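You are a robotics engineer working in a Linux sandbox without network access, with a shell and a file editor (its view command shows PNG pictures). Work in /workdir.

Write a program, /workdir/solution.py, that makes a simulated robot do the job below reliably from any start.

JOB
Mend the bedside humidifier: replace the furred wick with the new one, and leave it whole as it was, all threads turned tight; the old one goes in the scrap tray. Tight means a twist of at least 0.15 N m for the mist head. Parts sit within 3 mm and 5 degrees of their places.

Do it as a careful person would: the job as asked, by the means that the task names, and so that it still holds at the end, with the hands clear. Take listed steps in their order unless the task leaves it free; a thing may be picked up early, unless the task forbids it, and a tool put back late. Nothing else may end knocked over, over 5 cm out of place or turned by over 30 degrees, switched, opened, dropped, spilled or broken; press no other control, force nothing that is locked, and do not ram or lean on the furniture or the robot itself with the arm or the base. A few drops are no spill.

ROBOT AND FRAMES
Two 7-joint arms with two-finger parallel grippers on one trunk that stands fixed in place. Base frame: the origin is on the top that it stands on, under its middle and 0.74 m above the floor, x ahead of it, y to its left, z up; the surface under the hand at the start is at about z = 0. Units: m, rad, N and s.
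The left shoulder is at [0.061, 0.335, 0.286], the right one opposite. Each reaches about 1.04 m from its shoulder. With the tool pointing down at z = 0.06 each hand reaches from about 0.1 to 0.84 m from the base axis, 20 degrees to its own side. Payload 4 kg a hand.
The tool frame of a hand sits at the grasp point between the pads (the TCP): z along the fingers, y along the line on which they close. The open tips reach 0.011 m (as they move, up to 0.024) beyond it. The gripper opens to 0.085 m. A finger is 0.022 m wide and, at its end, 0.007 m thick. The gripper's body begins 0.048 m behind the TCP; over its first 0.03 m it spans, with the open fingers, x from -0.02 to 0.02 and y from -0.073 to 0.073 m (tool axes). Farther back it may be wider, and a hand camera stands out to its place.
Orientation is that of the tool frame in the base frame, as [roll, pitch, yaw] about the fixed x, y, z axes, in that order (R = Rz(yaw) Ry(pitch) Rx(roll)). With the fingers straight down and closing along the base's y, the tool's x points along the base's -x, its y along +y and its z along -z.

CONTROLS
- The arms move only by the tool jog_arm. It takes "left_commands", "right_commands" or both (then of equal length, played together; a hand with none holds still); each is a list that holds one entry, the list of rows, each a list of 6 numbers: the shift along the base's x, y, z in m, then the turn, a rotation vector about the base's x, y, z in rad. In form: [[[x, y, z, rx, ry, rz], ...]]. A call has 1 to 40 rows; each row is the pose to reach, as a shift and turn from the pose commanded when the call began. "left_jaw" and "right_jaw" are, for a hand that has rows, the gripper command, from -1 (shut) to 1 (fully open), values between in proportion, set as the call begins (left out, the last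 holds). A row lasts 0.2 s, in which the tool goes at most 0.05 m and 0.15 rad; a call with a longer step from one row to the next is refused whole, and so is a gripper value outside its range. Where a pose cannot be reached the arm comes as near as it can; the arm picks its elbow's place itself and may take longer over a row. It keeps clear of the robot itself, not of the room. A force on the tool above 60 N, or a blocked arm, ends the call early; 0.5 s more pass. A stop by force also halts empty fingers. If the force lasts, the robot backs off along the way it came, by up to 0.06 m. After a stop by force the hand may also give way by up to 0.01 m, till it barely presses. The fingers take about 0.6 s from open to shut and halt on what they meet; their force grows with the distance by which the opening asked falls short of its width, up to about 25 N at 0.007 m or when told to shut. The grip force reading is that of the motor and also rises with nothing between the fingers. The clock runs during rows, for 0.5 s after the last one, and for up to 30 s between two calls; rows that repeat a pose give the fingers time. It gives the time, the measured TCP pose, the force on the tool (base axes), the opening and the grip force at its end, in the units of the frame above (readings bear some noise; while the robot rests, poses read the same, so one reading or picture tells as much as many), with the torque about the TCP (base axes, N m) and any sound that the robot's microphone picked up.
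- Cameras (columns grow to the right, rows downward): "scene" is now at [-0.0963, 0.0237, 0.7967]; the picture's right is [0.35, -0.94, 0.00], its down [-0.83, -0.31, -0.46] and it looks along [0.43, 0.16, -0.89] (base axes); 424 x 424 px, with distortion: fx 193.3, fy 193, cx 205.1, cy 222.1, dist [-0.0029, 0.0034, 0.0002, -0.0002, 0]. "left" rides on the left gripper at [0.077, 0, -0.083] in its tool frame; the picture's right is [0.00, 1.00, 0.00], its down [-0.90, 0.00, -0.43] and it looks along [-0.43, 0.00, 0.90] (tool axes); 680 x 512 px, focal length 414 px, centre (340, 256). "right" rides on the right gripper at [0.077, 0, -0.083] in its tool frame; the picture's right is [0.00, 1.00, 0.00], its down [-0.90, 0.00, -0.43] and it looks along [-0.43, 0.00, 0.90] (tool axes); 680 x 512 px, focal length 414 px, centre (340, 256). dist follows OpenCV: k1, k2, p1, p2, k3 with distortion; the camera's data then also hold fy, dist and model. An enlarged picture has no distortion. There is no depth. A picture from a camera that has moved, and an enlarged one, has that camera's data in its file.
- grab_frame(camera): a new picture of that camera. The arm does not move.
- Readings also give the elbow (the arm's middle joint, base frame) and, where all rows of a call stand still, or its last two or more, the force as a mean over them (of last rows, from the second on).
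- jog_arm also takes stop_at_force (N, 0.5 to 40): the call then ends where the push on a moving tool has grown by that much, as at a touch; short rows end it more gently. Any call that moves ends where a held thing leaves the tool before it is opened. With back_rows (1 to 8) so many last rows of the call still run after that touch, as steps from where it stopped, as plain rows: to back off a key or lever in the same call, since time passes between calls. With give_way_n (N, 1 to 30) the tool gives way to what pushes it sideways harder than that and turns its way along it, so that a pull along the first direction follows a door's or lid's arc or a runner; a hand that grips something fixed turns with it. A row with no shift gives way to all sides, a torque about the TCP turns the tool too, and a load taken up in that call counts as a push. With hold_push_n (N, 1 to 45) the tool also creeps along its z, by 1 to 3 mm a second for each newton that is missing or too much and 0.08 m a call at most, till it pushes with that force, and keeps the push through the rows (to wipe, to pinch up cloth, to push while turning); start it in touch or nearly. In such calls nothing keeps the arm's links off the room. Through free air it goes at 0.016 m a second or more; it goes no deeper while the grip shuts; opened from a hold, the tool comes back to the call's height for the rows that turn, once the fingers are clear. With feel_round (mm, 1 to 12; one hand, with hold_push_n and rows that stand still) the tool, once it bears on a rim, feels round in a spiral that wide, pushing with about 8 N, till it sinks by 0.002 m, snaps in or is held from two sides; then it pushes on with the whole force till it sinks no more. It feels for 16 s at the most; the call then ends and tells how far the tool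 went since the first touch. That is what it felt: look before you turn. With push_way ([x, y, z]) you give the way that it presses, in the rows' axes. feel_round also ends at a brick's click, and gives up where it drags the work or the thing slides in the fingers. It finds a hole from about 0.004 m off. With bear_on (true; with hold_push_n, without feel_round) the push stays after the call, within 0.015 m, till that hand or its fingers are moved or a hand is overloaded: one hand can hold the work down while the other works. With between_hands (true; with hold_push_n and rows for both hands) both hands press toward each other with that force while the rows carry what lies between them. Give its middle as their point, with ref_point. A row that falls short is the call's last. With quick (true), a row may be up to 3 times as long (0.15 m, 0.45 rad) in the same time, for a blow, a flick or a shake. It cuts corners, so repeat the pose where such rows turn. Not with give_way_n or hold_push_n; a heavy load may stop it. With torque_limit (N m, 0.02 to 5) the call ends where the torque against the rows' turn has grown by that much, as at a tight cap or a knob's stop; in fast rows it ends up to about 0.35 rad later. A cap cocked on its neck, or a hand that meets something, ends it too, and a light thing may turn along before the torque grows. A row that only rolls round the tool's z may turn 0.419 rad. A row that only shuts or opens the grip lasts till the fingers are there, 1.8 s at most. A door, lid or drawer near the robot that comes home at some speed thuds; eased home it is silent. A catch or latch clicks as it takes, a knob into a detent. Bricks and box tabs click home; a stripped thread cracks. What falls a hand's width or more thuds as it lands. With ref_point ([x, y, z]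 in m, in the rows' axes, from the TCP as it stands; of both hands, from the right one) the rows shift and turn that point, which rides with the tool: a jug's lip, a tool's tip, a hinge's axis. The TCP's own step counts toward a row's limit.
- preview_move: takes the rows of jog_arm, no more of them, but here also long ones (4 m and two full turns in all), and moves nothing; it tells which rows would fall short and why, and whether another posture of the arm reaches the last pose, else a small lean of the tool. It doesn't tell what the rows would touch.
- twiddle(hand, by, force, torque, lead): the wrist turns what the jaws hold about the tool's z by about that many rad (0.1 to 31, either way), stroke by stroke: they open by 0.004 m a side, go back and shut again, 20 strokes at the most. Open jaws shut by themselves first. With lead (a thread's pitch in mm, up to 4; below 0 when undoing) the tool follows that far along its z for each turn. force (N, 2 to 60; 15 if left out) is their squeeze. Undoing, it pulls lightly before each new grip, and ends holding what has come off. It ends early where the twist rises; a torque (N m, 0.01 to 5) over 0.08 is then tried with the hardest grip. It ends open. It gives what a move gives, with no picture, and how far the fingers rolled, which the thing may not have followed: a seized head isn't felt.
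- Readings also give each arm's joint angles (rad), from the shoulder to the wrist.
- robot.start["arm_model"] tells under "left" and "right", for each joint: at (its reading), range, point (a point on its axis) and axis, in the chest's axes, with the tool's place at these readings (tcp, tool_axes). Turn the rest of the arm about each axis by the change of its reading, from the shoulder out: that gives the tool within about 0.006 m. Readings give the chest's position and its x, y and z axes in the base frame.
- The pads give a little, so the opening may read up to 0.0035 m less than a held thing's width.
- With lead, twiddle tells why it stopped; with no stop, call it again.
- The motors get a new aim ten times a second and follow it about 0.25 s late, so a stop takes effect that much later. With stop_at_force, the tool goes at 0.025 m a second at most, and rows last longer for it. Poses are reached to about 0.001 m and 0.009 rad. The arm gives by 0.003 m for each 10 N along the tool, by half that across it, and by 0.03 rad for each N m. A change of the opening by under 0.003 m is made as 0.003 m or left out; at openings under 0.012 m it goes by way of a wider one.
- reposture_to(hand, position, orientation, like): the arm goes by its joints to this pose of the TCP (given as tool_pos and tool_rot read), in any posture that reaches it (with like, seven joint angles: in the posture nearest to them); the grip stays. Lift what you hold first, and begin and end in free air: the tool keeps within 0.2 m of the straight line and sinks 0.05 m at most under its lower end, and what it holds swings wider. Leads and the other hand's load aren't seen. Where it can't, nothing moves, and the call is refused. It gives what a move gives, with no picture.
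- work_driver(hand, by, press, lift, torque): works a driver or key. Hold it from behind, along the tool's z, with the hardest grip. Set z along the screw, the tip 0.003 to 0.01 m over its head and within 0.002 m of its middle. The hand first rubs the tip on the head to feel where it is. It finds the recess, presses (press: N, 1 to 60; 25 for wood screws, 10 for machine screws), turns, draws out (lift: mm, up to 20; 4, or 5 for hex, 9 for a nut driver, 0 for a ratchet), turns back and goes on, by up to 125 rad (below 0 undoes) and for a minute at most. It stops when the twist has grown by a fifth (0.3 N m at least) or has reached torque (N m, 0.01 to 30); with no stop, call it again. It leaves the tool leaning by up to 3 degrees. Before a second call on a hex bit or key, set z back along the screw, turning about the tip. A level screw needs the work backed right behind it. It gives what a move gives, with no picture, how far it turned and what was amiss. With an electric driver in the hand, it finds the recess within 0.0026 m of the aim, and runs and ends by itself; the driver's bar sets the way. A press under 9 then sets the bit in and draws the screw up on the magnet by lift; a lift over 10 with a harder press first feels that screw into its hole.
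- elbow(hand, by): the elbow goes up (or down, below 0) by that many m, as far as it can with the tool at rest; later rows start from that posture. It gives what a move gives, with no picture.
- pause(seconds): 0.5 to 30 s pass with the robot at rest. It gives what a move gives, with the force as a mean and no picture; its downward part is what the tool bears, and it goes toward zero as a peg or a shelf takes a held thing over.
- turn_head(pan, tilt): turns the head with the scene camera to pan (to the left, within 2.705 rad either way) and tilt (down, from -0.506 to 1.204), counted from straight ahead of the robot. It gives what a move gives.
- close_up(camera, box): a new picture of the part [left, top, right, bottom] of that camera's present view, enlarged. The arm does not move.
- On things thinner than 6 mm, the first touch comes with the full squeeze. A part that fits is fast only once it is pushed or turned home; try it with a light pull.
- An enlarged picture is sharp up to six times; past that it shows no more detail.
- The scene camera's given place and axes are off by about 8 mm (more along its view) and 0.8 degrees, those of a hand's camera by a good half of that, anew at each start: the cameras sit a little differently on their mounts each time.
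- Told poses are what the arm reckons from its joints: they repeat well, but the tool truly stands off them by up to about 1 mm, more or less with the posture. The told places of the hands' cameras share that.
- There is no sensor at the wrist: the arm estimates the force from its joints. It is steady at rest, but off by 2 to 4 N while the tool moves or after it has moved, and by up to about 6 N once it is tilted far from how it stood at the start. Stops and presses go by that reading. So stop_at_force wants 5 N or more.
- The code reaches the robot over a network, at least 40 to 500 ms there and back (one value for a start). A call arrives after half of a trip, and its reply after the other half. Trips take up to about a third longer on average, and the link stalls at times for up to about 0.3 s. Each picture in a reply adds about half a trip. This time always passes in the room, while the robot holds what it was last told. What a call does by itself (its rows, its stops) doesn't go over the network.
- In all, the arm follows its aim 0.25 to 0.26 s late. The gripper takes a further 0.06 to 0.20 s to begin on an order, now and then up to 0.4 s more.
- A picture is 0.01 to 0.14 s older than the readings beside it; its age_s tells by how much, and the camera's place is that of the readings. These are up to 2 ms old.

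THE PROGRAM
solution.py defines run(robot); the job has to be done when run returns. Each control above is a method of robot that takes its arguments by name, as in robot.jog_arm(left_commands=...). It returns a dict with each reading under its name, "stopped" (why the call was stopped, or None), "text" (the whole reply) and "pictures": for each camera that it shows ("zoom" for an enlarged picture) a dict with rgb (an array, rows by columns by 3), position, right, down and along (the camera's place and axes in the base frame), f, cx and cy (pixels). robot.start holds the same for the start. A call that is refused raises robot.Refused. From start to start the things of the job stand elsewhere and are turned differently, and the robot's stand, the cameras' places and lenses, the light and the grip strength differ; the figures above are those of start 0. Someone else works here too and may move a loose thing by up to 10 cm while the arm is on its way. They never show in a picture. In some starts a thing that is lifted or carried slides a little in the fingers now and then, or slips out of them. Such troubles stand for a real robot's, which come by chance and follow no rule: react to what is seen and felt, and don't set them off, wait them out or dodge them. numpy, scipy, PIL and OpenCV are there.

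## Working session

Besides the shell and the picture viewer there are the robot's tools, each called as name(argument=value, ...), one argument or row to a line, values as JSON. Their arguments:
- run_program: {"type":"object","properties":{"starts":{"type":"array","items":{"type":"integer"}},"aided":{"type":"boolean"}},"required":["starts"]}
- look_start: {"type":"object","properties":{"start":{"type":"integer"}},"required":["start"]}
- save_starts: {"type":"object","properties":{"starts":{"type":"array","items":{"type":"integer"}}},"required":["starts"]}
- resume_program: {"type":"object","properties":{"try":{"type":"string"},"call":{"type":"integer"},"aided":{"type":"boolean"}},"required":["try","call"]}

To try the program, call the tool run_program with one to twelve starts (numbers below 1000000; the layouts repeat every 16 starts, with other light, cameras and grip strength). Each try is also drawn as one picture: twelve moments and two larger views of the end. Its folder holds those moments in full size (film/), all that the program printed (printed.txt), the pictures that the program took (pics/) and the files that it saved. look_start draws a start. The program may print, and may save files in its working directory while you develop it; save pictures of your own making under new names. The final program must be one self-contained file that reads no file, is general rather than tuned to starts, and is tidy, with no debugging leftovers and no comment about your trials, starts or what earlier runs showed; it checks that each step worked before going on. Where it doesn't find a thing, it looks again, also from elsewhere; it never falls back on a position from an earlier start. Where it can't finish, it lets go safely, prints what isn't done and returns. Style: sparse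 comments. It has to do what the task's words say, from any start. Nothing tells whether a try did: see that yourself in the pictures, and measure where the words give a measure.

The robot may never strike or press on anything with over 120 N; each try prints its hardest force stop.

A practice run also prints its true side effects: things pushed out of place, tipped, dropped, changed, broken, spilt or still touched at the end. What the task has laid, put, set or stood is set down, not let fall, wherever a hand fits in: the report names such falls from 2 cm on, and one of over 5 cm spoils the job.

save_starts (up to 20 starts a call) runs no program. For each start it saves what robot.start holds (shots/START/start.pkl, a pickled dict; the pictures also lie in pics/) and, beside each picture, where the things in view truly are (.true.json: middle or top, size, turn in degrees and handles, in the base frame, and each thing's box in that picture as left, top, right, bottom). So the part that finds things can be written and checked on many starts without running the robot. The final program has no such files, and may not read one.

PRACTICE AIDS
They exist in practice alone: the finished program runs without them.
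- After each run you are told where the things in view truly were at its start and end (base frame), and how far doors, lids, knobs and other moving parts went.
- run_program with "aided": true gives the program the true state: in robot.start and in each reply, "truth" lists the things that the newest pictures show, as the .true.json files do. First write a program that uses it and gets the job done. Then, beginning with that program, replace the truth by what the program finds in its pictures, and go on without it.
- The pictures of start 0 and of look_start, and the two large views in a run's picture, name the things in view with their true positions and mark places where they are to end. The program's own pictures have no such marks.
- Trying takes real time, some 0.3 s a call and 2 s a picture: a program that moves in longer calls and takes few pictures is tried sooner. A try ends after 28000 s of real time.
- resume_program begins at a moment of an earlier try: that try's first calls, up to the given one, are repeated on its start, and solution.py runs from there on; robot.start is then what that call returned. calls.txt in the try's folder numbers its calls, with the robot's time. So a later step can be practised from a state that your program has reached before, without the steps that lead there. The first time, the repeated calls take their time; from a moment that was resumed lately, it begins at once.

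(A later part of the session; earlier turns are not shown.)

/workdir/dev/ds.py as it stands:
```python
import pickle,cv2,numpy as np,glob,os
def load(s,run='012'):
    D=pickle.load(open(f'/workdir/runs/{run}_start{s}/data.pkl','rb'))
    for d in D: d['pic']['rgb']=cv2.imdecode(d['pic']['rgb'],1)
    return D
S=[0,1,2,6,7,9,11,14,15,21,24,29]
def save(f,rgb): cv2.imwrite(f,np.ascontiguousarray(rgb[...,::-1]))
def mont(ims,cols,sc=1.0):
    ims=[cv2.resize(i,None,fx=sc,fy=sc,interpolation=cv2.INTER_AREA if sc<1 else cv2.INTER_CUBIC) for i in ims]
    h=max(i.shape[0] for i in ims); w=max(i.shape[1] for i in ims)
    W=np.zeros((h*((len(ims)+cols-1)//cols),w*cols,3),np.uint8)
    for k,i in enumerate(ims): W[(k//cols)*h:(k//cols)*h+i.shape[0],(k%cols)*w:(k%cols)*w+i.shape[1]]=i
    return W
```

```bash
cd /workdir && cat src/i_plan.py src/j_job.py
```

```text
class Planner:
    """Chooses where the hand stands to take a part and to set it down."""

    def __init__(self, scene, arms):
        self.scene, self.arms = scene, arms

    @staticmethod
    def crowding(scene, name, stances):
        width, lifts = GRIPS[name][0], (0.0, 0.02, 0.045, 0.075)
        wide, shut = hand_cloud(width + ROOM), hand_cloud(width)
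        tips = wide[:, 2] > -0.012
        near = np.minimum(scene.clearance(stances, wide[tips], (), lifts), scene.clearance(stances, shut[shut[:, 2] > 0], (name,)))
        far = scene.clearance(stances, wide[~tips], (), lifts)
        return np.where((near > 0.001) & (far > 0.006), 40 * np.maximum(0.012 - near, 0) + 40 * np.maximum(0.025 - far, 0), np.inf)

    def cheapest(self, scene, name, stances, cost, count):
        """The best few stances with room for the hand, as (cost, stance)."""
        order = np.argsort(cost)[:min(np.isfinite(cost).sum(), 200)]
        found = []
        for i in range(0, len(order), 12):
            some = order[i:i + 12]
            if len(found) >= count and cost[some[0]] + 0.2 > found[count - 1][0]:
                break
            found += [pair for pair in zip(cost[some] + self.crowding(scene, name, stances[some]), stances[some]) if pair[0] < 99]
            found.sort(key=lambda pair: pair[0])
        return found[:count]

    def holds(self, name, pose, plumb):
        """For each way that the part can lie between the fingers: its pose there, the stances, and their costs."""
        (width, depth), here = GRIPS[name], self.arms.stance()
        upright = abs(pose[5]) > 0.995
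        turns = (here[3] if upright else np.arctan2(pose[4], pose[3])) + np.arange(24) * np.pi / 12
        ends = (-1,) if name == "mist head" and pose[5] < -0.5 else (1, -1) if name in STUBS and pose[5] < 0.5 else (1,)
        pitches = (0.0,) if plumb else np.arange(-8, 9) * 0.13
        options = grid(ends, pitches, (0, 0.015, 0.04) if name in STUBS else (0,), (0,) if upright else (0, 0.003, 0.006))
        for end, pitch, deeper, higher in options:
            for turn in [turns] if upright else [turns[:1], turns[12:13], turns[1:12], turns[13:]]:
                stances = np.c_[np.zeros((len(turn), 3)), turn, pitch + 0 * turn]
                axes = tool_axes(stances)
                axis = axes @ (end * pose[3:])
                along = SHAPES[name].z[-1] - depth - deeper + 0.011 * np.abs(axis[:, ::2]).sum(1, keepdims=True)
                offset = axes[:, 2] * (fingertip(width) - 0.011) - along * end * pose[3:] - higher * UP
                stances[:, :3] = pose[:3] - offset
                stances = self.arms.unwound(stances)
                cost = self.arms.strain(stances) + 0.1 * np.abs(stances[:, 3] - here[3]) + 0.8 * pitch ** 2 + 0.4 * (pitch != 0) + 40 * higher - 3 * deeper
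                cost = np.where((np.abs(axis[:, 1]) < 0.12) & (axis[:, 2] < 0.2), cost + 3 * np.abs(axis[:, 1]), np.inf)
                if np.isfinite(cost.min()):
                    best = cost.argmin()
                    yield np.r_[axes[best] @ offset[best], axis[best] * (1 if name in STUBS else end)], stances, cost

    def targets(self, name, goal):
        """Where the part may end (x, y, floor, cost), and by how much its gripped end may lean there."""
        scene = self.scene
        if goal == "seat":
            return np.r_[scene.poses["body"][:2], BOARD_TOP + SEATS[name], 0][None], (0.0,)
        if goal == "tray":
            offsets = grid((-0.012, 0, 0.012), (-0.012, 0, 0.012), (TRAY_FLOOR,))
            return np.c_[scene.poses["tray"][:3] + offsets, np.zeros(9)], (-1.5, -1.3, 1.3, 1.5)
        return scene.spots(name), (-np.pi / 2, np.pi / 2) if goal == "over" else (0.0,)

    def settings(self, name, goal, held, start, targets):
        """Stances that bring the held part to its goal, and their costs."""
        shape, (places, leans) = SHAPES[name], targets
        index, turn, lean = grid(np.arange(len(places)), start[3] + np.arange(24) * np.pi / 12, leans).T
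        places = places[index.astype(int)]
        wanted = wrap(lean - np.arctan2(held[3], -held[5]))
        stances = np.c_[places[:, :3], turn, np.clip(wanted, -1.05, 1.05)]
        axes = tool_axes(stances)
        axis = held[3:] @ axes
        stances[:, :3] += shape.z[-1] * (axis - UP) if goal == "seat" else shape.depth(axis)[:, None] * UP
        cost = places[:, 3] + 0.8 * stances[:, 4] ** 2
        if goal == "tray":
            inset = self.scene.inset("tray", shape.corners(np.c_[stances[:, :3], axis])).min(1)
            cost += np.where(inset > 0.008, 40 * np.maximum(0.02 - inset, 0), np.inf) + 2 * np.abs(np.cos(lean))
        stances[:, :3] -= held[:3] @ axes
        stances = self.arms.unwound(stances)
        cost += self.arms.strain(stances) + 2 * np.linalg.norm((stances - start)[:, :2], axis=1)
        cost += (1.5 if name == "hood" else 0.15) * np.abs(stances[:, 3] - start[3])
        short = np.abs(wanted - stances[:, 4])
        return stances, np.where(short < (0.35 if (name, goal) == ("hood", "aside") else 0.03), cost + 5 * short, np.inf)

    def grasps(self, name, goal):
        """The best stances for taking a part so that it can go on to its goal, as (cost, stance, pose in the hand)."""
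        pose, before, after = self.scene.where(name), self.scene.without(name), self.scene.without(name)
        before.poses[name] = pose
        targets = goal and self.targets(name, goal)
        ranked = []
        for held, stances, cost in self.holds(name, pose, goal is None or name == "mist head" and name in self.scene.fitted):
            onward = self.settings(name, goal, held, stances[cost.argmin()], targets)[1].min() if goal else 0
            ranked.append((cost.min() + onward, held, stances, cost))
        found = []
        for least, held, stances, cost in sorted(ranked, key=lambda hold: hold[0]):
            if least > 99 or len(found) > 5 and least + 0.5 > found[0][0]:
                break
            for first, stance in self.cheapest(before, name, stances, cost, 3):
                onward = self.cheapest(after, name, *self.settings(name, goal, held, stance, targets), 1) if goal else [(0,)]
                if not onward:
                    break
                found.append((first + onward[0][0], stance, held))
            found.sort(key=lambda grasp: grasp[0])
        return found

    def placings(self, goal):
        name = self.arms.load
        options = self.settings(name, goal, self.arms.held, self.arms.stance(), self.targets(name, goal))
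        return self.cheapest(self.scene, name, *options, 10)

class Job:
    def __init__(self, robot):
        self.scene = Scene()
        self.arms = Arms(robot, self.scene)
        self.eyes = Eyes(robot, self.scene, self.arms)
        self.planner = Planner(self.scene, self.arms)
        self.calibrated = set()
        self.thread, self.undone = "tight", 0.0

    def over(self, point, height, turn=0.0, pitch=0.0):
        stance = np.r_[point[:2], height, 0, pitch]
        stance[3] = self.arms.bearing(stance) + turn
        return stance

    def go(self, stance):
        path = np.isfinite(self.arms.strain(stance)) and self.arms.way(stance)
        if path:
            self.arms.follow(path, OPEN)
        return bool(path)

    def prepare(self):
        arms, eyes, scene = self.arms, self.eyes, self.scene
        for arms.side in ("left", "right"):
            arms.park()
        overhead = eyes.first_look()
        strains = {}
        for arms.side in ("left", "right"):
            places = [scene.poses[name] for name in ("body", "body", "tray", "new wick") if name in scene.poses]
            strains[arms.side] = sum(min(arms.strain(self.over(place, 0.15)), 2) for place in places)
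        arms.side = min(strains, key=strains.get)
        views = self.calibrate(overhead)
        eyes.track("tray", [overhead])
        eyes.review([overhead])
        eyes.find_sockets([overhead, views[0]])

    def calibrate(self, overhead=None):
        views = []
        for height, turn, pitch in ((0.34, 1.3, 0), (0.23, 1.3, 0), (0.23, -1.3, 0), (0.25, -0.6, 0.3), (0.23, 0, 0)):
            if self.go(self.over(self.scene.poses["body"], height, turn, pitch)):
                views.append(self.eyes.look(self.arms.side))
        if len(views) < 3 or not self.eyes.calibrate(views, overhead):
            raise Trouble("the hand camera could not be set up")
        self.calibrated.add(self.arms.side)
        return views

    def choose_hand(self, name, goal):
        arms, costs = self.arms, {}
        own = arms.side
        for arms.side in (own, "right" if own == "left" else "left"):
            grasps = self.planner.grasps(name, goal)
            costs[arms.side] = grasps[0][0] + 2.5 * (arms.side != own) if grasps else np.inf
            if costs[own] < 5:
                break
        arms.side, best = own, min(costs, key=costs.get)
        if best != own:
            arms.park()
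            arms.side = best
        if best not in self.calibrated:
            self.calibrate()

    def approach(self, options, hover, look):
        """Hover over the best reachable option and look, until the choice stays where the hand is."""
        for looked in range(5):
            for _, stance, *rest in options()[:12]:
                above = np.r_[stance[:2], hover(stance), stance[3:]]
                shift = np.abs(above - self.arms.stance())
                if looked and (shift < [0.006, 0.006, 0.012, 0.08, 0.08]).all() and self.arms.reaches([stance]):
                    return stance, *rest
                path = self.arms.way(above, [stance])
                if path:
                    break
            else:
                raise Trouble("there is no way to get there")
            self.arms.follow(path, None if self.arms.load else OPEN)
            look()
        raise Trouble("things do not stay where they are")

    def grip(self, name, goal):
        """Shut the fingers on a part; gives its pose in the hand."""
        arms, eyes, scene = self.arms, self.eyes, self.scene
        width = GRIPS[name][0]

        def look():
            last = scene.where(name)
            views = eyes.both(last)
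            if not (eyes.sight(name, views) or eyes.sight(name, views, wide=True, near=last)):
                raise Trouble(f"the {name} is not where it was")
            eyes.review([eyes.overhead()], skip=name)
            if self.next_step() != (name, goal):
                raise Surprise

        self.choose_hand(name, goal)
        stance, held = self.approach(lambda: self.planner.grasps(name, goal), lambda stance: max(stance[2] + 0.05, 0.135), look)
        arms.jaws(width + ROOM)
        if arms.lower(stance, 9) > 0.003:
            raise Trouble(f"something is in the way to the {name}")
        arms.jaws(0)
        if abs(arms.read("width") - width + 0.001) > 0.004:
            raise Trouble(f"the fingers missed the {name}")
        return held

    def put(self, goal):
        arms, eyes, scene = self.arms, self.eyes, self.scene
        name, shape = arms.load, SHAPES[arms.load]

        def hover(stance):
            top = BOARD_TOP + scene.shape("body").z[-1] + 0.015 if goal == "seat" else 0.11
            return top - (shape.skin(arms.held) @ tool_axes(stance))[:, 2].min()

        def look():
            views = eyes.both(arms.carried() - [0, 0, 0.04, 0, 0, 0])
            eyes.in_hand(views)
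            if goal in ("seat", "tray"):
                eyes.track("body" if goal == "seat" else goal, views)
            eyes.review([eyes.overhead()], skip="body" if goal == "seat" else goal)

        low, high = TOUCHES[name] if goal == "seat" else (-0.01, 0.006)
        for _ in range(4):
            stance, = self.approach(lambda: self.planner.placings(goal), hover, look)
            if low < arms.lower(stance - [0, 0, 0.007, 0, 0], 7) - 0.007 < high:
                break
            arms.rise(hover(stance) - arms.stance()[2])
        else:
            raise Trouble(f"the {name} does not come to rest where it should")
        self.let_go()

    def let_go(self):
        arms, name = self.arms, self.arms.load
        self.scene.poses[name] = arms.release()
        arms.rise(max(0.05, 0.135 - arms.stance()[2]))
        last = self.scene.poses[name]
        views = self.eyes.both(last)
        if not (self.eyes.sight(name, views) or self.eyes.sight(name, views, wide=True, near=last)):
            self.scene.forget(name)
            raise Trouble(f"the {name} did not stay where it was put")

    def carry(self, name, goal):
        held = self.grip(name, goal)
        if name == "mist head" and name in self.scene.fitted:
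            self.unscrew()
        self.scene.forget(name)
        self.arms.load, self.arms.held = name, held * [1, 0, 1, 1, 0, 1]
        self.put(goal)

    def unscrew(self):
        """Break the head loose while pressing, so that the body stays put, then twirl it off."""
        arms, self.thread, self.undone = self.arms, "loose", THREAD_ANGLE
        start = arms.read("tool_pos")
        if self.scene.fitted["mist head"] < SEATS["mist head"] + 0.004:
            arms.twist(0.0)
            arms.twist(0.5)
        for _ in range(4):
            if "still held" in arms.call("twiddle", hand=arms.side, by=-25, lead=-THREAD_PITCH, force=20):
                return
            if np.linalg.norm(arms.read("tool_pos") - start - 0.004 * UP) > 0.005:
                raise Trouble("the fingers crept off the mist head")
        raise Trouble("the mist head does not come off")

    def tighten(self):
        """Twirl the head nearly home, turn it tight, and see that it is down on its seat."""
        arms, eyes, scene = self.arms, self.eyes, self.scene
        self.grip("mist head", None)
        for _ in range(5):
            if self.undone < 1.1:
                break
            stopped = arms.call("twiddle", hand=arms.side, by=min(self.undone - 0.8, 25), lead=THREAD_PITCH, force=20, torque=0.22)
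            self.undone = 0.0 if "rose to the torque" in stopped else self.undone - arms.now["fingers rolled"]
        twist = self.turn_home()
        arms.jaws(GRIPS["mist head"][0] + ROOM)
        arms.rise(0.05)
        if not eyes.sight("mist head", eyes.both(scene.seat("mist head"))):
            raise Trouble("the mist head is not where it was")
        if twist < TIGHT:
            self.undone = 2 * THREAD_ANGLE
            raise Trouble("the mist head is not tight yet")
        self.thread = "tight" if scene.fitted.get("mist head", 1) < SEATS["mist head"] + 0.003 else "jammed"

    def turn_home(self):
        """The last part of the turn, in small steps while pressing; gives the twist reached."""
        arms = self.arms
        start = arms.stance()
        start[3] = arms.bearing(start) + 0.8
        arms.follow([start], GRIPS["mist head"][0] + ROOM)
        arms.jaws(0)
        step, self.undone = np.clip(self.undone - 0.1, 0, 1) / 5, 0.0
        slack = np.mean([arms.twist(0.0)] + [arms.twist(-step) for _ in range(5)])
        arms.twist(-0.25)
        twists = [arms.twist(-0.12) - slack for _ in range(3)]
        while len(twists) < 6 and np.mean(twists) < 1.4 * TIGHT:
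            twists.append(arms.twist(-0.1) - slack)
        return max(np.mean(twists), np.mean(twists[-3:]))

    def next_step(self):
        """The part to see to and where it is to go; None when all is done."""
        scene = self.scene
        head = scene.where("mist head")
        aside = {name: (name, "aside") for name in SHAPES}
        if head is not None and head[5] < -0.5:
            aside["mist head"] = "mist head", "over"
        if "new wick" not in scene.fitted or self.thread == "jammed":
            for name in ("hood", "mist head"):
                if not scene.stands(name):
                    return aside[name]
        if not scene.scrapped():
            return "old wick", "tray"
        for name in ("new wick", "mist head", "hood"):
            if name not in scene.fitted:
                return (name, "seat") if scene.stands(name) else aside[name]
            if name == "mist head" and self.thread != "tight":
                return name, None
        return None

    def find(self, name):
        """Look for a lost thing from above, then all over the table with the hand's camera."""
        arms, eyes, scene = self.arms, self.eyes, self.scene

        def spot(view):
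            return eyes.track(name, [view], True) if name == "tray" else eyes.sight(name, [view], wide=True)

        arms.park()
        if spot(eyes.overhead()) or spot(eyes.look("scene")):
            return
        for x, y in grid((0.25, 0.45, 0.62), (-0.35, -0.12, 0.12, 0.35)):
            if self.go(self.over(np.array([x, y]), 0.3)) and spot(eyes.look(arms.side)):
                return
        raise Trouble(f"the {name} is nowhere to be seen")

    def survey(self):
        """Get out of the view and check on everything."""
        self.arms.park()
        if not self.calibrated:
            return
        view, scene = self.eyes.overhead(), self.scene
        top = max(scene.fitted, key=SEATS.get, default=None)
        self.eyes.track("body", [view]) or self.eyes.track("body", [view], wide=True)
        if top and not self.eyes.unchanged(top, view):
            self.eyes.sight(top, [view], wide=True)
        self.eyes.review([view], drop=True)

    def back_off(self):
        """Set down what is held, and get the fingers clear."""
        arms = self.arms
        if arms.load:
            try:
                return self.put("aside")
            except Trouble as trouble:
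                print(f"{trouble}; setting down on the spot")
        if arms.load:
            arms.lower(arms.stance() * [1, 1, 0, 1, 1], 7)
            self.let_go()
        elif arms.read("finger_force") > 5 and arms.read("width") > 0.01:
            arms.jaws(arms.read("width") + ROOM)
        if arms.stance()[2] < 0.2:
            arms.rise(0.21 - arms.stance()[2])

    def advance(self):
        """Do the next thing; True once nothing is left."""
        scene = self.scene
        if not self.calibrated:
            self.prepare()
        if self.next_step() is None:
            self.survey()
            return self.next_step() is None
        name, goal = self.next_step()
        lost = [thing for thing in (name, "tray", "new wick") if scene.where(thing) is None]
        if lost:
            self.find(lost[0])
        elif goal is None:
            self.tighten()
        else:
            self.carry(name, goal)
        return False

    def give_up(self):
        scene = self.scene
        for step in (self.back_off, self.arms.park):
            try:
                step()
            except Trouble as trouble:
                print(trouble)
        done = {"put the old wick in the scrap tray": scene.scrapped(), "fit the new wick": "new wick" in scene.fitted,
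                "screw the mist head tight": "mist head" in scene.fitted and self.thread == "tight",
                "put the hood on": "hood" in scene.fitted}
        print("Not done:", "; ".join(task for task in done if not done[task]) or "the last check")


def run(robot):
    job, troubles, shaken = Job(robot), 0, False
    for _ in range(60):
        try:
            if shaken:
                job.back_off()
                job.survey()
                shaken = False
            if job.advance():
                print("The wick is replaced, the mist head is tight and the hood is back on.")
                return
        except Surprise:
            pass
        except Trouble as trouble:
            print(f"{trouble}; looking again")
            troubles, shaken = troubles + 1, True
            if troubles == 12:
                break
    job.give_up()
```

```bash
cd /workdir && cat dev/harness.py dev/inject.py dev/ed.py dev/sum.py dev/snap.py dev/t16.py dev/t20.py dev/t12.py; ls runs | tail -50
```

```text
# ---- development harness ----
import pickle, time, traceback
np.set_printoptions(precision=1, suppress=True, linewidth=200)
_MAXT = 5; _LOG = open('log.txt', 'w'); _T = {}; _SNAP = []; _PICS = []; _ST = {'t': 0, 'cpu': 0}
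_N = {'board': 'humidifier parts board', 'body': 'humidifier body', 'tray': 'scrap tray', 'new wick': 'new wick',
      'old wick': 'furred wick', 'hood': 'humidifier hood', 'mist head': 'mist head'}
def _log(*a): print(f"{_ST['t']:6.1f}", *a, file=_LOG, flush=True)
class _Robot:
    def __init__(s, r): s.r = r; s.start = r.start; s.Refused = r.Refused; s.note(r.start); s.n = 0
    def note(s, r):
        for t in r.get('truth') or []:
            if 'centre' not in t: continue
            o = _T.get(t['name'])
            if o is not None and t['name'] != _N.get(_ST.get('busy')):
                d = np.r_[1000 * (np.array(t['centre']) - o['centre']), wrap(np.radians(t['yaw'] - o['yaw'])) * 57.3, t['tilt'] - o['tilt']]
                if (np.abs(d) > [2.5, 2.5, 2.5, 3, 3]).any(): _log('  MOVED', t['name'], d)
            _T[t['name']] = t
    def __getattr__(s, name):
        def call(**k):
            s.n += 1
            try: r = getattr(s.r, name)(**k)
            except s.Refused as e: _log('  REFUSED', name, e); raise
            _ST['t'] = r.get('time', _ST['t']); s.note(r)
            if name == 'preview_move':
                if 'fall short' in r['text']: _log('  preview', r['text'][:160].replace('\n', ' '))
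            elif name not in ('grab_frame', 'close_up'):
                h = k.get('hand') or ('left' if 'left_commands' in k else 'right')
                extra = {a: np.round(b, 2).tolist() for a, b in k.items() if 'commands' not in a and a not in ('hand', 'like', 'position', 'orientation')}
                _log(f'  #{s.n} {name[:4]} {h[0]}', len(k.get(h + '_commands', [[]])[0]), str(extra).replace("'", ''), 1000 * np.array(r[h + '_tool_pos']), 'F', np.array(r[h + '_wrist_force']), 'Tz', r[h + '_wrist_torque'][2],
                     'w', r[h + '_width'], 'g', r[h + '_finger_force'], (r['stopped'] or '')[:70], r.get('fingers rolled', ''), r.get('sound', ''))
            return r
        return call
def _err(name, pose):
    t = _T.get(_N.get(name))
    if pose is None or t is None: return f'{None if pose is None else 1000 * pose[:3]}'
    d = 1000 * (pose[:3] - t['centre'])
    return f"err {d[:2]}" if name in ('body', 'tray') else f"err {d} tilt {np.degrees(tilt_of(pose[3:])):.0f}/{t['tilt']}"
_vi = View.__init__
def _vinit(s, camera, picture, mount):
    _vi(s, camera, picture, mount); s.id = len(_PICS)
    _PICS.append((camera, dict(picture, rgb=cv2.imencode('.png', np.asarray(picture['rgb']))[1])))
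View.__init__ = _vinit
_se = search; _M = []
def search(*a, **k):
    r = _se(*a, **k); _M.append(round(r[1], 2)); return r
def _wrap_eyes(method):
    f = getattr(Eyes, method)
    def g(s, *a, **k):
        name, views = (s.arms.load, a[0]) if method == 'in_hand' else a[:2]
        _SNAP.append(dict(method=method, name=name, args=a[2:], kw=k, poses=dict(s.scene.poses), fitted=dict(s.scene.fitted), load=s.arms.load, held=s.arms.held, side=s.arms.side,
                          now={a: b for a, b in s.arms.now.items() if a.startswith(('left_', 'right_'))}, mounts=dict(s.mounts), truth=dict(_T), t=_ST['t'],
                          views=[(v.id, v.grounds, np.float32(np.concatenate(v.robot)), [len(h) for h in v.robot]) for v in views]))
        n = len(_SNAP) - 1; m = len(_M); t = time.process_time(); r = f(s, *a, **k)
        _log(f' [{n}]', method, name, a[2:3], list(k), r, sorted(_M[m:])[::-1][:3], _err(name, s.arms.carried() if method == 'in_hand' else s.scene.where(name)), 'fitted' if name in s.scene.fitted else '', f'{time.process_time() - t:.1f}s')
        return r
    setattr(Eyes, method, g)
for _m in ('sight', 'track', 'in_hand'): _wrap_eyes(_m)
def _wrap_job(method):
    f = getattr(Job, method)
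    def g(s, *a, **k):
        _log(method.upper(), *[x for x in a if isinstance(x, str)], s.arms.side)
        if method == 'back_off':
            _ST['cpu'] += 1
            if _ST['cpu'] > _MAXT: raise RuntimeError('too many troubles')
        if method in ('tighten', 'unscrew') and _T: _log('   REST rel', (_T['humidifier body']['yaw'] - _T['mist head']['yaw']) % 360, 'body', _T['humidifier body']['yaw'])
        if method in ('carry', 'tighten'): _ST['busy'] = a[0] if a else 'mist head'
        try: return f(s, *a, **k)
        except Trouble as e: _log('TROUBLE', method, e); raise
        finally:
            if method in ('carry', 'tighten'): _ST['busy'] = None
            if method == 'tighten' and _T: _log('TWIST', _T['mist head']['centre'], _T['humidifier body']['yaw'] - _T['mist head']['yaw'], _T['humidifier body']['yaw'])
    setattr(Job, method, g)
for _m in ('prepare', 'calibrate', 'carry', 'put', 'unscrew', 'tighten', 'find', 'survey', 'back_off'): _wrap_job(_m)
_tw = Arms.twist
def _twist(s, angle):
    r = _tw(s, angle)
    if _T: _log('   PIECE', angle, 'Tz', r, 'head', _T['mist head']['yaw'], 'body', _T['humidifier body']['yaw'], 'rel', (_T['humidifier body']['yaw'] - _T['mist head']['yaw']) % 360, 'Fz', s.read('wrist_force')[2])
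    return r
Arms.twist = _twist
_gr = Planner.grasps
def _grasps(s, name, goal):
    t = time.process_time(); r = _gr(s, name, goal)
    _log(' grasps', name, goal, s.arms.side, len(r), f'{r[0][0]:.2f} az/pitch {np.degrees(r[0][1][3:])} held {1000 * r[0][2][:3]}' if r else '', f'{time.process_time() - t:.1f}s'); return r
Planner.grasps = _grasps
_pl = Planner.placings
def _placings(s, goal):
    t = time.process_time(); r = _pl(s, goal)
    _log(' placings', len(r), f'{r[0][0]:.2f} {1000 * r[0][1][:3]} az/pitch {np.degrees(r[0][1][3:])}' if r else '', f'{time.process_time() - t:.1f}s'); return r
Planner.placings = _placings
_run = run
def run(robot):
    try: _run(_Robot(robot))
    except Exception: _log(traceback.format_exc()); print(traceback.format_exc()[-200:])
    finally: pickle.dump((_SNAP, _PICS, {k: v for k, v in robot.start.items() if k in ('arm_model', 'chest position')}), open('snap.pkl', 'wb'))
# ---- fault injection ----
_STEPS = [('hood', 'aside'), ('mist head', 'aside'), ('old wick', 'tray'), ('new wick', 'seat'), ('mist head', 'seat'), ('hood', 'seat')]
_I = {}
_ji = Job.__init__
def _jinit(s, robot):
    _ji(s, robot); g = _I['g'] = np.random.default_rng(int(robot.start['pictures']['scene']['f'] * 1e4) + _SALT)
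    _I['slip'] = [_STEPS[i] for i in g.choice(6, _NSLIP, replace=False, p=[.12, .14, .24, .24, .14, .12])]
    _I['move'] = [(_STEPS[i % 6], i // 6) for i in g.choice(12, _NMOVE, replace=False)]
    _log('PLAN', _I['slip'], _I['move'])
Job.__init__ = _jinit
_ca = Job.carry
def _carry(s, name, goal):
    _I['step'] = name, goal
    try: return _ca(s, name, goal)
    finally: _I['step'] = None
Job.carry = _carry
_ap = Job.approach
def _approach(s, options, hover, look):
    key = _I.get('step'), int(bool(s.arms.load))
    if key in _I['move']:
        _I['move'].remove(key); (name, goal), held = key; sc = s.scene; g = _I['g']
        thing = {'seat': 'body', 'tray': 'tray'}.get(goal) if held else 'body' if name in sc.fitted else name
        if thing:
            for _ in range(50):
                shift = heading(g.uniform(0, 6.3)) * g.uniform(0.03, 0.1); pose = sc.poses[thing] + np.r_[shift, 0, 0, 0]
                if sc.gaps(pose[None, :3] * [1, 1, 0] + 0.03 * UP, ('table', 'board', thing), 0.2)[0] > (0.02 if thing in STUBS else 0.06): break
            sc.poses[thing] = pose; _log('INJECT move', thing, 1000 * shift)
            if g.random() < 0.7: look = lambda: None
    return _ap(s, options, hover, look)
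Job.approach = _approach
_fo = Arms.follow
def _follow(s, path, width=None, pace=1.0):
    if s.load and _I.get('step') in _I['slip']:
        _I['slip'].remove(_I['step'])
        rows = np.concatenate([between(a, b, 0.03, 0.095, ease=True)[1:] for a, b in zip([s.stance(), *path], path)])
        n = int(_I['g'].integers(1, max(len(rows) - 2, 2))); s.play(rows[:n]); _log('INJECT slip', s.load, 1000 * s.carried()[:3])
        s.call('jog_arm', **s.rows(rows[n:n + 3]), **{s.side + '_jaw': (GRIPS[s.load][0] + 0.02) / 0.0425 - 1})
        s.jaws(0)
    return _fo(s, path, width, pace)
Arms.follow = _follow
_SALT, _NSLIP, _NMOVE, _MAXT = 0, 2, 2, 9
def edit(p,*pairs):
    p='/workdir/src/'+p; s=open(p).read()
    for a,b in pairs:
        if isinstance(a,tuple): a=s[s.index(a[0]):s.index(a[1],s.index(a[0]))] if a[1] else s[s.index(a[0]):]
        assert a in s,(p,a)
        s=s.replace(a,b)
    open(p,'w').write(s)
import sys,glob,re
for d in sorted(glob.glob(f'/workdir/runs/{sys.argv[1]}_*')):
    L=open(d+'/log.txt').read().split('\n'); print('==',d.split('/')[-1],L[-2][:7])
    rest=None; P=[]; t=False
    for l in L:
        if 'TIGHTEN' in l: t=True; P=[]
        if t and 'REST' in l: rest=float(l.split()[3]); b0=float(l.split()[5])
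        if t and 'PIECE' in l: w=l.split(); P.append((float(w[4]),(float(w[10])-rest+180)%360-180,(float(w[8])-b0+180)%360-180))
        if 'TWIST' in l and P:
            t=False; s=sum(p[0] for p in P[:6])/6; print('  slack %.2f'%s,' '.join('%.2f@%.0f'%(p[0]-s,p[1]) for p in P[6:]),'body',P[-1][2]); P=[]
        m=re.search(r'MOVED (.*?) \[(.*)\]',l)
        if m and max(abs(float(x)) for x in m.group(2).split()[:3])>5: print(l[:110])
        m=re.search(r'\[(\d+)\] .*err \[(.*?)\]',l)
        if m and int(m.group(1))>2 and max(abs(float(x)) for x in m.group(2).split())>3.5 or ' False ' in l or 'TROUBLE' in l and 'put' not in l or 'REFUSED' in l or 'FIND' in l or 'INJECT' in l or 'Error' in l: print(l[:150])
from base import *
import base
N={'board':'humidifier parts board','body':'humidifier body','tray':'scrap tray','new wick':'new wick','old wick':'furred wick','hood':'humidifier hood','mist head':'mist head'}
class Dummy:
    class Refused(Exception): pass
_cache={}
def snaps(run):
    if run not in _cache: _cache.clear(); _cache[run]=pickle.load(open(f'/workdir/runs/{run}/snap.pkl','rb'))
    return _cache[run]
def restore(run,i):
    SN,P,st=snaps(run); s=SN[i]; r=Dummy(); r.start=st
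    sc=Scene(); sc.poses=dict(s['poses']); sc.fitted=dict(s['fitted']); a=Arms(r,sc); a.now=s['now']; a.side=s['side']; a.load=s['load']; a.held=s['held']
    e=Eyes(r,sc,a); e.mounts=dict(s['mounts']); V=[]
    for id,wood,rob,n in s['views']:
        cam,p=P[id]; p=dict(p,rgb=cv2.imdecode(p['rgb'],1)); v=View(cam,p,e.mounts[cam]); v.robot=np.split(np.float64(rob),np.cumsum(n)[:-1]); e.balance(v) if np.ndim(wood)==1 else setattr(v,'grounds',wood); v.rgb=p['rgb']; V.append(v)
    return s,sc,a,e,V
MER=[]
_s=base.search
def _search(*a,**k):
    r=_s(*a,**k); MER.append(round(r[1],2)); return r
base.search=_search
def redo(run,i,show=False):
    s,sc,a,e,V=restore(run,i); MER.clear(); t=time.time(); name=s['name']
    r=e.in_hand(V) if s['method']=='in_hand' else getattr(e,s['method'])(name,V,*s['args'],**s['kw'])
    pose=a.carried() if s['method']=='in_hand' else sc.where(name); T=s['truth'].get(N[name])
    err=None if pose is None or T is None else (1000*(pose[:3]-T['centre']))[:2 if name in('body','tray') else 3]
    line=f"{run}[{i}] {s['method']} {name} {s['args'][:1]} {list(s['kw'])} {r} {sorted(MER)[::-1][:5]} err {None if err is None else np.round(err,1)} tilt {pose is not None and round(np.degrees(tilt_of(pose[3:])))}/{T and T['tilt']} {'fitted' if name in sc.fitted else ''} {time.time()-t:.1f}s"
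    ims=[]
    if show:
        for v in V:
            im=v.rgb.copy(); e.uncover('body' if name in sc.fitted else name,[v])
            if show==2: im[v.front<8]//=2
            if pose is not None: draw(im,v,STUBS[name] if name in STUBS and name in sc.fitted else sc.shape(name),pose)
            ims.append(im)
    return line,r,err,ims
if __name__=='__main__':
    ims=[]
    for arg in sys.argv[1:]:
        run,idx=arg.split(':')
        for i in idx.split(','):
            l,r,err,im=redo(run,int(i),int(os.environ.get('M',1))); print(l); ims+=im
    save('v/a.png',mont(ims,min(len(ims),int(os.environ.get('C',4))),float(os.environ.get('Z',1))))
from snap import *
bad=0;n=0
for run in sys.argv[1:]:
    for i,s in enumerate(snaps(run)[0]):
        if os.environ.get('ONLY') and os.environ['ONLY'] not in s['name']: continue
        l,r,err,_=redo(run,i); n+=1
        if os.environ.get('ALL') or r is False or err is None or (np.abs(err).max()>3 and i>2): print(l)
print(n)
from snap import *
import collections
R=collections.defaultdict(list)
for run in sys.argv[1:]:
    SN=snaps(run)[0]
    for i,s in enumerate(SN):
        if s['method']!='track' or s['name']!='body' or not s['fitted'].keys()<=STUBS.keys(): continue
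        T=s['truth']; b=np.array(T['humidifier body']['centre'])
        near=lambda n: n in T and np.linalg.norm((np.array(T[n]['centre'])-b)[:2])<0.02
        if near('mist head') and T['mist head']['centre'][2]<0.13 or near('humidifier hood'): continue
        kind=[n for n in ('new wick','furred wick') if near(n) and T[n]['centre'][2]<0.08]
        s,sc,a,e,V=restore(run,i)
        if np.linalg.norm((sc.poses['body'][:3]-b)[:2])>0.003: continue
        e.uncover('body',V)
        for v in V:
            an,z=grid(np.arange(16)*np.pi/8,(0.093,0.098,0.103,0.107)).T; b0=sc.poses['body'][:3]
            P=b0+np.c_[.008*np.cos(an),.008*np.sin(an),z]
            px,d=v.project(P); ok=v.sees(px,d-0.01)
            if ok.mean()<0.7: continue
            li=v.sample(v.tone[...,2]-v.grounds[0,2],px[ok])
            to=unit((v.eye-b0)*[1,1,0]); a0=np.arctan2(to[1],to[0])+np.linspace(-1.3,1.3,15)
            px,d=v.project(b0+np.c_[.015*np.cos(a0),.015*np.sin(a0),0*a0+0.091]); ok=v.sees(px,d-0.01)
            if ok.sum()<5: continue
            rim=np.median(v.sample(v.tone[...,2]-v.grounds[0,2],px[ok]))
            R[str(kind),v.camera=='scene'].append([np.percentile(li,15),np.percentile(li,25),rim,np.percentile(li,15)-rim,np.percentile(li,25)-rim])
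for k in sorted(R):
    x=np.array(R[k]); print(k,len(x),*[f'{n} {np.percentile(x[:,j],[0,10,50,90,100])}' for j,n in enumerate(('p15','p25','rim','d15','d25'))])
exec(open('dev/t8.py').read().split('ims=[]')[0])
for n in ([int(a) for a in sys.argv[1:]] or S):
    LOG=[]; r=Fake(n); sc=Scene(); arms=Arms(r,sc); ey=Eyes(r,sc,arms); T=r.D[-1]['truth']
    ov=ey.first_look(); ey.find_sockets([ov]); pl=Planner(sc,arms); print('start',n)
    arms.now=dict(arms.now,**r.D[5]['read']); arms.side=r.D[5]['hand']
    for name,goal in (('hood','aside'),('mist head','aside'),('old wick','tray'),('new wick','seat' if sc.stands('new wick') else 'aside'),('mist head','seat'),('mist head',None),('hood','seat')):
        t=time.time(); g=pl.grasps(name,goal)
        if not g: print('  ',name,goal,'NONE',time.time()-t); break
        c,st,held=g[0]; line=f'   {name:10}{goal} {arms.side} {c:.2f} {np.round(st[:3]*1000)} {np.round(np.degrees(st[3:]))} held {np.round(held[:3]*1000)} {time.time()-t:.1f}s'
        if goal:
            sc.forget(name); o=pl.cheapest(sc,name,*pl.settings(name,goal,held,st,pl.targets(name,goal)),3)[0][1]; ax=tool_axes(o)
            line+=f' -> {np.round(o[:3]*1000)} {np.round(np.degrees(o[3:]))}'
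            if goal=='seat': sc.fitted[name]=SEATS[name]
            else: sc.poses[name]=np.r_[o[:3]+held[:3]@ax,held[3:]@ax]
        print(line)
011_start5
011_start7
011_start8
012_start0
012_start1
012_start11
012_start14
012_start15
012_start2
012_start21
012_start24
012_start29
012_start6
012_start7
012_start9
013_start0
013_start1
013_start14
013_start2
014_start0
014_start1
014_start14
014_start15
014_start2
014_start7
016_start0
016_start15
016_start3
016_start4
016_start5
016_start6
016_start8
016_start9
017_start10
017_start11
017_start12
017_start13
017_start18
017_start22
017_start3
017_start5
018_start16
018_start17
018_start19
018_start20
018_start23
018_start25
018_start26
018_start30
019_start30
```

```bash
cd /workdir && python dev/sum.py 018 | cut -c1-170
```

```text
== 018_start16 
  59.0 INJECT slip hood [337.8 160.6 135.4]
  62.5 TROUBLE carry the hood slipped out
  67.8  [5] track body () [] False [0.48, 0.4] err [-0.1 -0. ]  0.2s
  67.8  [6] track body () ['wide'] False [0.48, 0.4] err [-0.1 -0. ]  0.3s
  67.8  [7] sight mist head () ['wide'] False [0.17, 0.03, -0.23] err [-0.1 -0.   0. ] tilt 0/0 fitted 0.7s
  67.8  [8] track body () [] False [0.48, 0.4] err [-0.1 -0. ]  0.1s
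  67.8 FIND hood left
  67.8  [9] sight hood () ['wide'] True [0.78, 0.77, 0.18] err [-3.6 -0.7  5.8] tilt 0/0  2.3s
 276.7 INJECT slip old wick [340.2 172.9 156.8]
 279.7 TROUBLE carry the old wick slipped out
 285.1 FIND old wick left
 350.6 INJECT move body [-79.3  24.8   0. ]
 367.5 TROUBLE carry there is no way to get there
 385.3 TROUBLE carry there is no way to get there
 404.8 TROUBLE carry there is no way to get there
 423.9 TROUBLE carry there is no way to get there
 443.1 TROUBLE carry there is no way to get there
 462.5 TROUBLE carry there is no way to get there
 481.7 TROUBLE carry there is no way to get there
 500.8 TROUBLE carry there is no way to get there
    if _ST['cpu'] > _MAXT: raise RuntimeError('too many troubles')
RuntimeError: too many troubles
== 018_start17  596.7 
 215.8 INJECT slip mist head [ 358.7 -112.1  146.9]
 219.5 TROUBLE carry the mist head slipped out
 228.5 FIND mist head left
 228.5 INJECT move body [-46.8  16.7   0. ]
 269.5 TROUBLE carry the fingers missed the old wick
 373.0 INJECT slip new wick [ 308.7 -202.6   68.9]
 376.1 TROUBLE carry the new wick slipped out
 384.2 FIND new wick left
 384.2  [24] sight new wick () ['wide'] True [0.84, 0.41] err [-33.8 115.7  22. ] tilt 0/0 fitted 0.1s
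  slack 0.31 0.33@0 0.42@0 0.60@0 -0.02@0 body -14.0
 568.7 INJECT move body [38.6 48.6  0. ]
== 018_start19 
  73.3 INJECT slip hood [305.8  56.6 181.4]
  77.2 TROUBLE carry the hood slipped out
  84.0 FIND hood right
  84.0 TROUBLE carry there is no way to get there
  84.0 TROUBLE carry there is no way to get there
  84.0 TROUBLE carry there is no way to get there
  84.0 TROUBLE carry there is no way to get there
  84.0 TROUBLE carry there is no way to get there
  84.0 TROUBLE carry there is no way to get there
  84.0 TROUBLE carry there is no way to get there
  84.0 TROUBLE carry there is no way to get there
  84.0 TROUBLE carry there is no way to get there
    if _ST['cpu'] > _MAXT: raise RuntimeError('too many troubles')
RuntimeError: too many troubles
== 018_start20  682.9 
 194.9 INJECT slip mist head [271.2  41.3 146.8]
 198.5 TROUBLE carry the mist head slipped out
 215.5 FIND mist head right
 215.5  [11] sight mist head () ['wide'] True [0.53, 0.35, 0.33] err [-5.4 -1.2  4.2] tilt 166/180  0.8s
 432.9 INJECT move new wick [ 68.3 -15.4   0. ]
 451.5 TROUBLE carry the fingers missed the new wick
 461.6  [25] sight new wick (True,) [] True [0.87, 0.43] err [-36.  205.2  22. ] tilt 0/0 fitted 0.1s
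 461.6 INJECT move mist head [ -3.3 -44.4   0. ]
 477.5 TROUBLE carry something is in the way to the mist head
 486.0  [28] sight new wick () ['wide'] True [0.83, 0.43] err [-36.3 205.2  22. ] tilt 0/0 fitted 0.0s
  slack 0.14 0.54@1 0.48@1 0.32@1 0.32@1 body -29.0
== 018_start23 
  64.7 INJECT slip hood [359.6 109.7 180.7]
  67.5 TROUBLE carry the hood slipped out
  74.9 FIND hood right
  74.9 TROUBLE carry there is no way to get there
  74.9 TROUBLE carry there is no way to get there
  74.9 TROUBLE carry there is no way to get there
  74.9 TROUBLE carry there is no way to get there
  74.9 TROUBLE carry there is no way to get there
  74.9 TROUBLE carry there is no way to get there
  74.9 TROUBLE carry there is no way to get there
  74.9 TROUBLE carry there is no way to get there
  74.9 TROUBLE carry there is no way to get there
    if _ST['cpu'] > _MAXT: raise RuntimeError('too many troubles')
RuntimeError: too many troubles
== 018_start25 
  65.8 INJECT slip hood [385.6 -11.9 165.1]
  69.0 TROUBLE carry the hood slipped out
  75.5  [5] track body () [] False [0.34, 0.33] err [-0.8 -1. ]  0.2s
  75.5  [6] track body () ['wide'] False [0.33, 0.33] err [-0.8 -1. ]  0.3s
  75.5  [7] sight mist head () ['wide'] False [-0.13, -0.36] err [-0.8 -1.   0. ] tilt 0/0 fitted 0.6s
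  75.5  [8] track body () [] False [0.34, 0.33] err [-0.8 -1. ]  0.2s
  75.5 FIND hood left
  75.5  [9] sight hood () ['wide'] True [0.48, 0.3, 0.25] err [-3.9 -0.7  5.1] tilt 26/26  2.4s
 303.7 INJECT slip old wick [307.1 114.9 175.2]
 306.8 TROUBLE carry the old wick slipped out
 312.2 FIND old wick left
 312.2  [19] sight old wick () ['wide'] True [0.75, 0.59, 0.58] err [-357.3 -538.7  -15.2] tilt 87/90  1.4s
 312.2 TROUBLE carry there is no way to get there
 312.2 TROUBLE carry there is no way to get there
 312.2 TROUBLE carry there is no way to get there
 312.2 TROUBLE carry there is no way to get there
 312.2 TROUBLE carry there is no way to get there
 312.2 TROUBLE carry there is no way to get there
 312.2 TROUBLE carry there is no way to get there
 312.2 TROUBLE carry there is no way to get there
    if _ST['cpu'] > _MAXT: raise RuntimeError('too many troubles')
RuntimeError: too many troubles
== 018_start26 
 250.7 INJECT slip old wick [309.4 120.6 191.5]
 253.5 TROUBLE carry the old wick slipped out
 262.7 FIND old wick left
 262.7  [13] sight old wick () ['wide'] True [0.85, 0.32] err [  -5.8 -164.8   38. ] tilt 0/73 fitted 0.1s
 294.1  [15] sight old wick () [] False [0.71, 0.28] err [  -6.3 -164.2   38. ] tilt 0/73 fitted 0.2s
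 294.1  [17] sight old wick () ['wide', 'near'] False [0.71, 0.27, 0.13] err [  -6.3 -164.2   38. ] tilt 0/73 fitted 1.3s
 294.1 TROUBLE carry the old wick is not where it was
 303.7  [20] sight old wick () ['wide'] True [0.8, 0.3] err [  -5.9 -164.8   38. ] tilt 0/73 fitted 0.0s
 335.1  [22] sight old wick () [] False [0.72, 0.28] err [  -6.6 -164.2   38. ] tilt 0/73 fitted 0.2s
 335.1  [24] sight old wick () ['wide', 'near'] False [0.71, 0.27, 0.15] err [  -6.7 -164.2   38. ] tilt 0/73 fitted 1.3s
 335.1 TROUBLE carry the old wick is not where it was
 344.6  [27] sight old wick () ['wide'] True [0.8, 0.34] err [  -5.9 -164.8   38. ] tilt 0/73 fitted 0.0s
 375.4  [29] sight old wick () [] False [0.69, 0.27] err [  -6.5 -164.3   38. ] tilt 0/73 fitted 0.2s
 375.4  [31] sight old wick () ['wide', 'near'] False [0.7, 0.27, 0.17] err [  -6.5 -164.3   38. ] tilt 0/73 fitted 1.3s
 375.4 TROUBLE carry the old wick is not where it was
 384.9  [34] sight old wick () ['wide'] True [0.8, 0.32] err [  -5.9 -164.8   38. ] tilt 0/73 fitted 0.0s
 416.9  [36] sight old wick () [] False [0.7, 0.27] err [  -6.5 -164.4   38. ] tilt 0/73 fitted 0.2s
 416.9  [38] sight old wick () ['wide', 'near'] False [0.7, 0.28, 0.16] err [  -6.5 -164.4   38. ] tilt 0/73 fitted 1.3s
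 416.9 TROUBLE carry the old wick is not where it was
 426.5  [41] sight old wick () ['wide'] True [0.8, 0.32] err [  -5.9 -164.8   38. ] tilt 0/73 fitted 0.0s
 458.6  [43] sight old wick () [] False [0.69, 0.27] err [  -6.5 -164.3   38. ] tilt 0/73 fitted 0.2s
 458.6  [45] sight old wick () ['wide', 'near'] False [0.69, 0.27, 0.16] err [  -6.5 -164.3   38. ] tilt 0/73 fitted 1.3s
 458.6 TROUBLE carry the old wick is not where it was
 468.2  [48] sight old wick () ['wide'] True [0.8, 0.34] err [  -5.9 -164.8   38. ] tilt 0/73 fitted 0.0s
 499.8  [50] sight old wick () [] False [0.71, 0.28] err [  -6.6 -164.2   38. ] tilt 0/73 fitted 0.2s
 499.8  [52] sight old wick () ['wide', 'near'] False [0.7, 0.28, 0.16] err [  -6.6 -164.3   38. ] tilt 0/73 fitted 1.3s
 499.8 TROUBLE carry the old wick is not where it was
 509.5  [55] sight old wick () ['wide'] True [0.8, 0.6, 0.59] err [  3.5   1.7 -12. ] tilt 90/73  1.6s
 519.4  [57] sight old wick () [] True [0.61] err [ 3.5 -0.1 -4.4] tilt 84/73  0.3s
 547.4 TROUBLE carry things do not stay where they are
 553.5   MOVED furred wick [ -1.   0. -97.  -2.  -3.]
 556.5   MOVED furred wick [ -2.   0.  -8.  -7. -11.]
 614.0 TROUBLE carry the fingers missed the mist head
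 641.9 INJECT slip mist head [440.2 105.  136.9]
 644.6 TROUBLE carry the mist head slipped out
    if _ST['cpu'] > _MAXT: raise RuntimeError('too many troubles')
RuntimeError: too many troubles
== 018_start30  626.8 
 200.4 INJECT slip mist head [570.9 112.3 147.2]
 203.5 TROUBLE carry the mist head slipped out
 211.4  [9] sight old wick () ['wide'] False [0.61, 0.42, 0.31] [566.  106.8  75. ] fitted 1.2s
 211.4 FIND mist head left
 211.4  [11] sight mist head () ['wide'] True [0.81, 0.66, 0.55] err [ 7.3 -0.2 -5.9] tilt 4/0  0.7s
 283.5 INJECT move body [-7.4 55.4  0. ]
 302.3 TROUBLE carry the fingers missed the old wick
 336.9 INJECT move tray [32.6 66.8  0. ]
 430.2 INJECT slip mist head [649.  185.3 149.7]
 433.0 TROUBLE carry the mist head slipped out
 440.3 FIND mist head left
  slack 0.02 0.18@10 0.56@15 0.30@17 0.32@18 body -13.0
```

```bash
cd /workdir && cat dev/base.py; ls dev; ls runs/019_start30; cat runs/019_start30/printed.txt | head -30
```

```text
import sys,time,glob,pickle; sys.path.insert(0,'/workdir/dev')
from ds import *
from ds import load as dload
for _f in sorted(glob.glob('/workdir/src/[a-y]_*.py')): exec(compile(open(_f).read(),_f,'exec'))
np.set_printoptions(precision=2,suppress=True,linewidth=170)
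def draw(im,view,shape,pose,col=(0,0,255),z=1):
    P,W,ok=[i[0] for i in shape.outline(pose[None],view.eye)]
    px,d=view.project(P); ok=ok&view.sees(px,d)
    for p in px[ok]: cv2.circle(im,tuple(np.int32(((p+.5)*z-.5)*16).tolist()),16,col,-1,cv2.LINE_AA,4)
    return im
def flatpose(t,turn=0,z=0): return np.r_[t['centre'][:2],z,heading(np.radians(t['yaw'])+turn)]
XY=np.diag([.02,.02,0,0,0,0])[:2]; XYT=np.diag([.02,.02,0,0,0,.05])[[0,1,5]]
DOUBT={'hand':np.r_[[.004]*3,[.008]*3],'scene':np.r_[.008,.008,.012,[.014]*3]}
base.py
cal.pkl
ds.py
e1.py
e10.py
e11.py
e12.py
e13.py
e14.py
e2.py
e3.py
e4.py
e5.py
e6.py
e7.py
e8.py
e9.py
ed.py
harness.py
inject.py
lib0.py
mont.py
pio.py
pr.sh
snap.py
sum.py
t1.py
t10.py
t11.py
t12.py
t13.py
t14.py
t15.py
t16.py
t17.py
t18.py
t19.py
t2.py
t20.py
t3.py
t4.py
t5.py
t6.py
t7.py
t8.py
t9.py
calls.txt
film
film.png
printed.txt
solution.py
[0.5671, 0.1074, 0.1314] [0.4, -1.9, -0.7] 0.0439 None [('body', [0.565, 0.108, 0.056], -142.0)]
[0.5667, 0.1077, 0.1371] [0.1, -1.9, -0.9] 0.0439 None [('body', [0.565, 0.108, 0.056], -142.0)]
[0.5665, 0.1077, 0.1432] [1.4, -1.0, -0.4] 0.0439 None [('body', [0.565, 0.108, 0.056], -142.0)]
```

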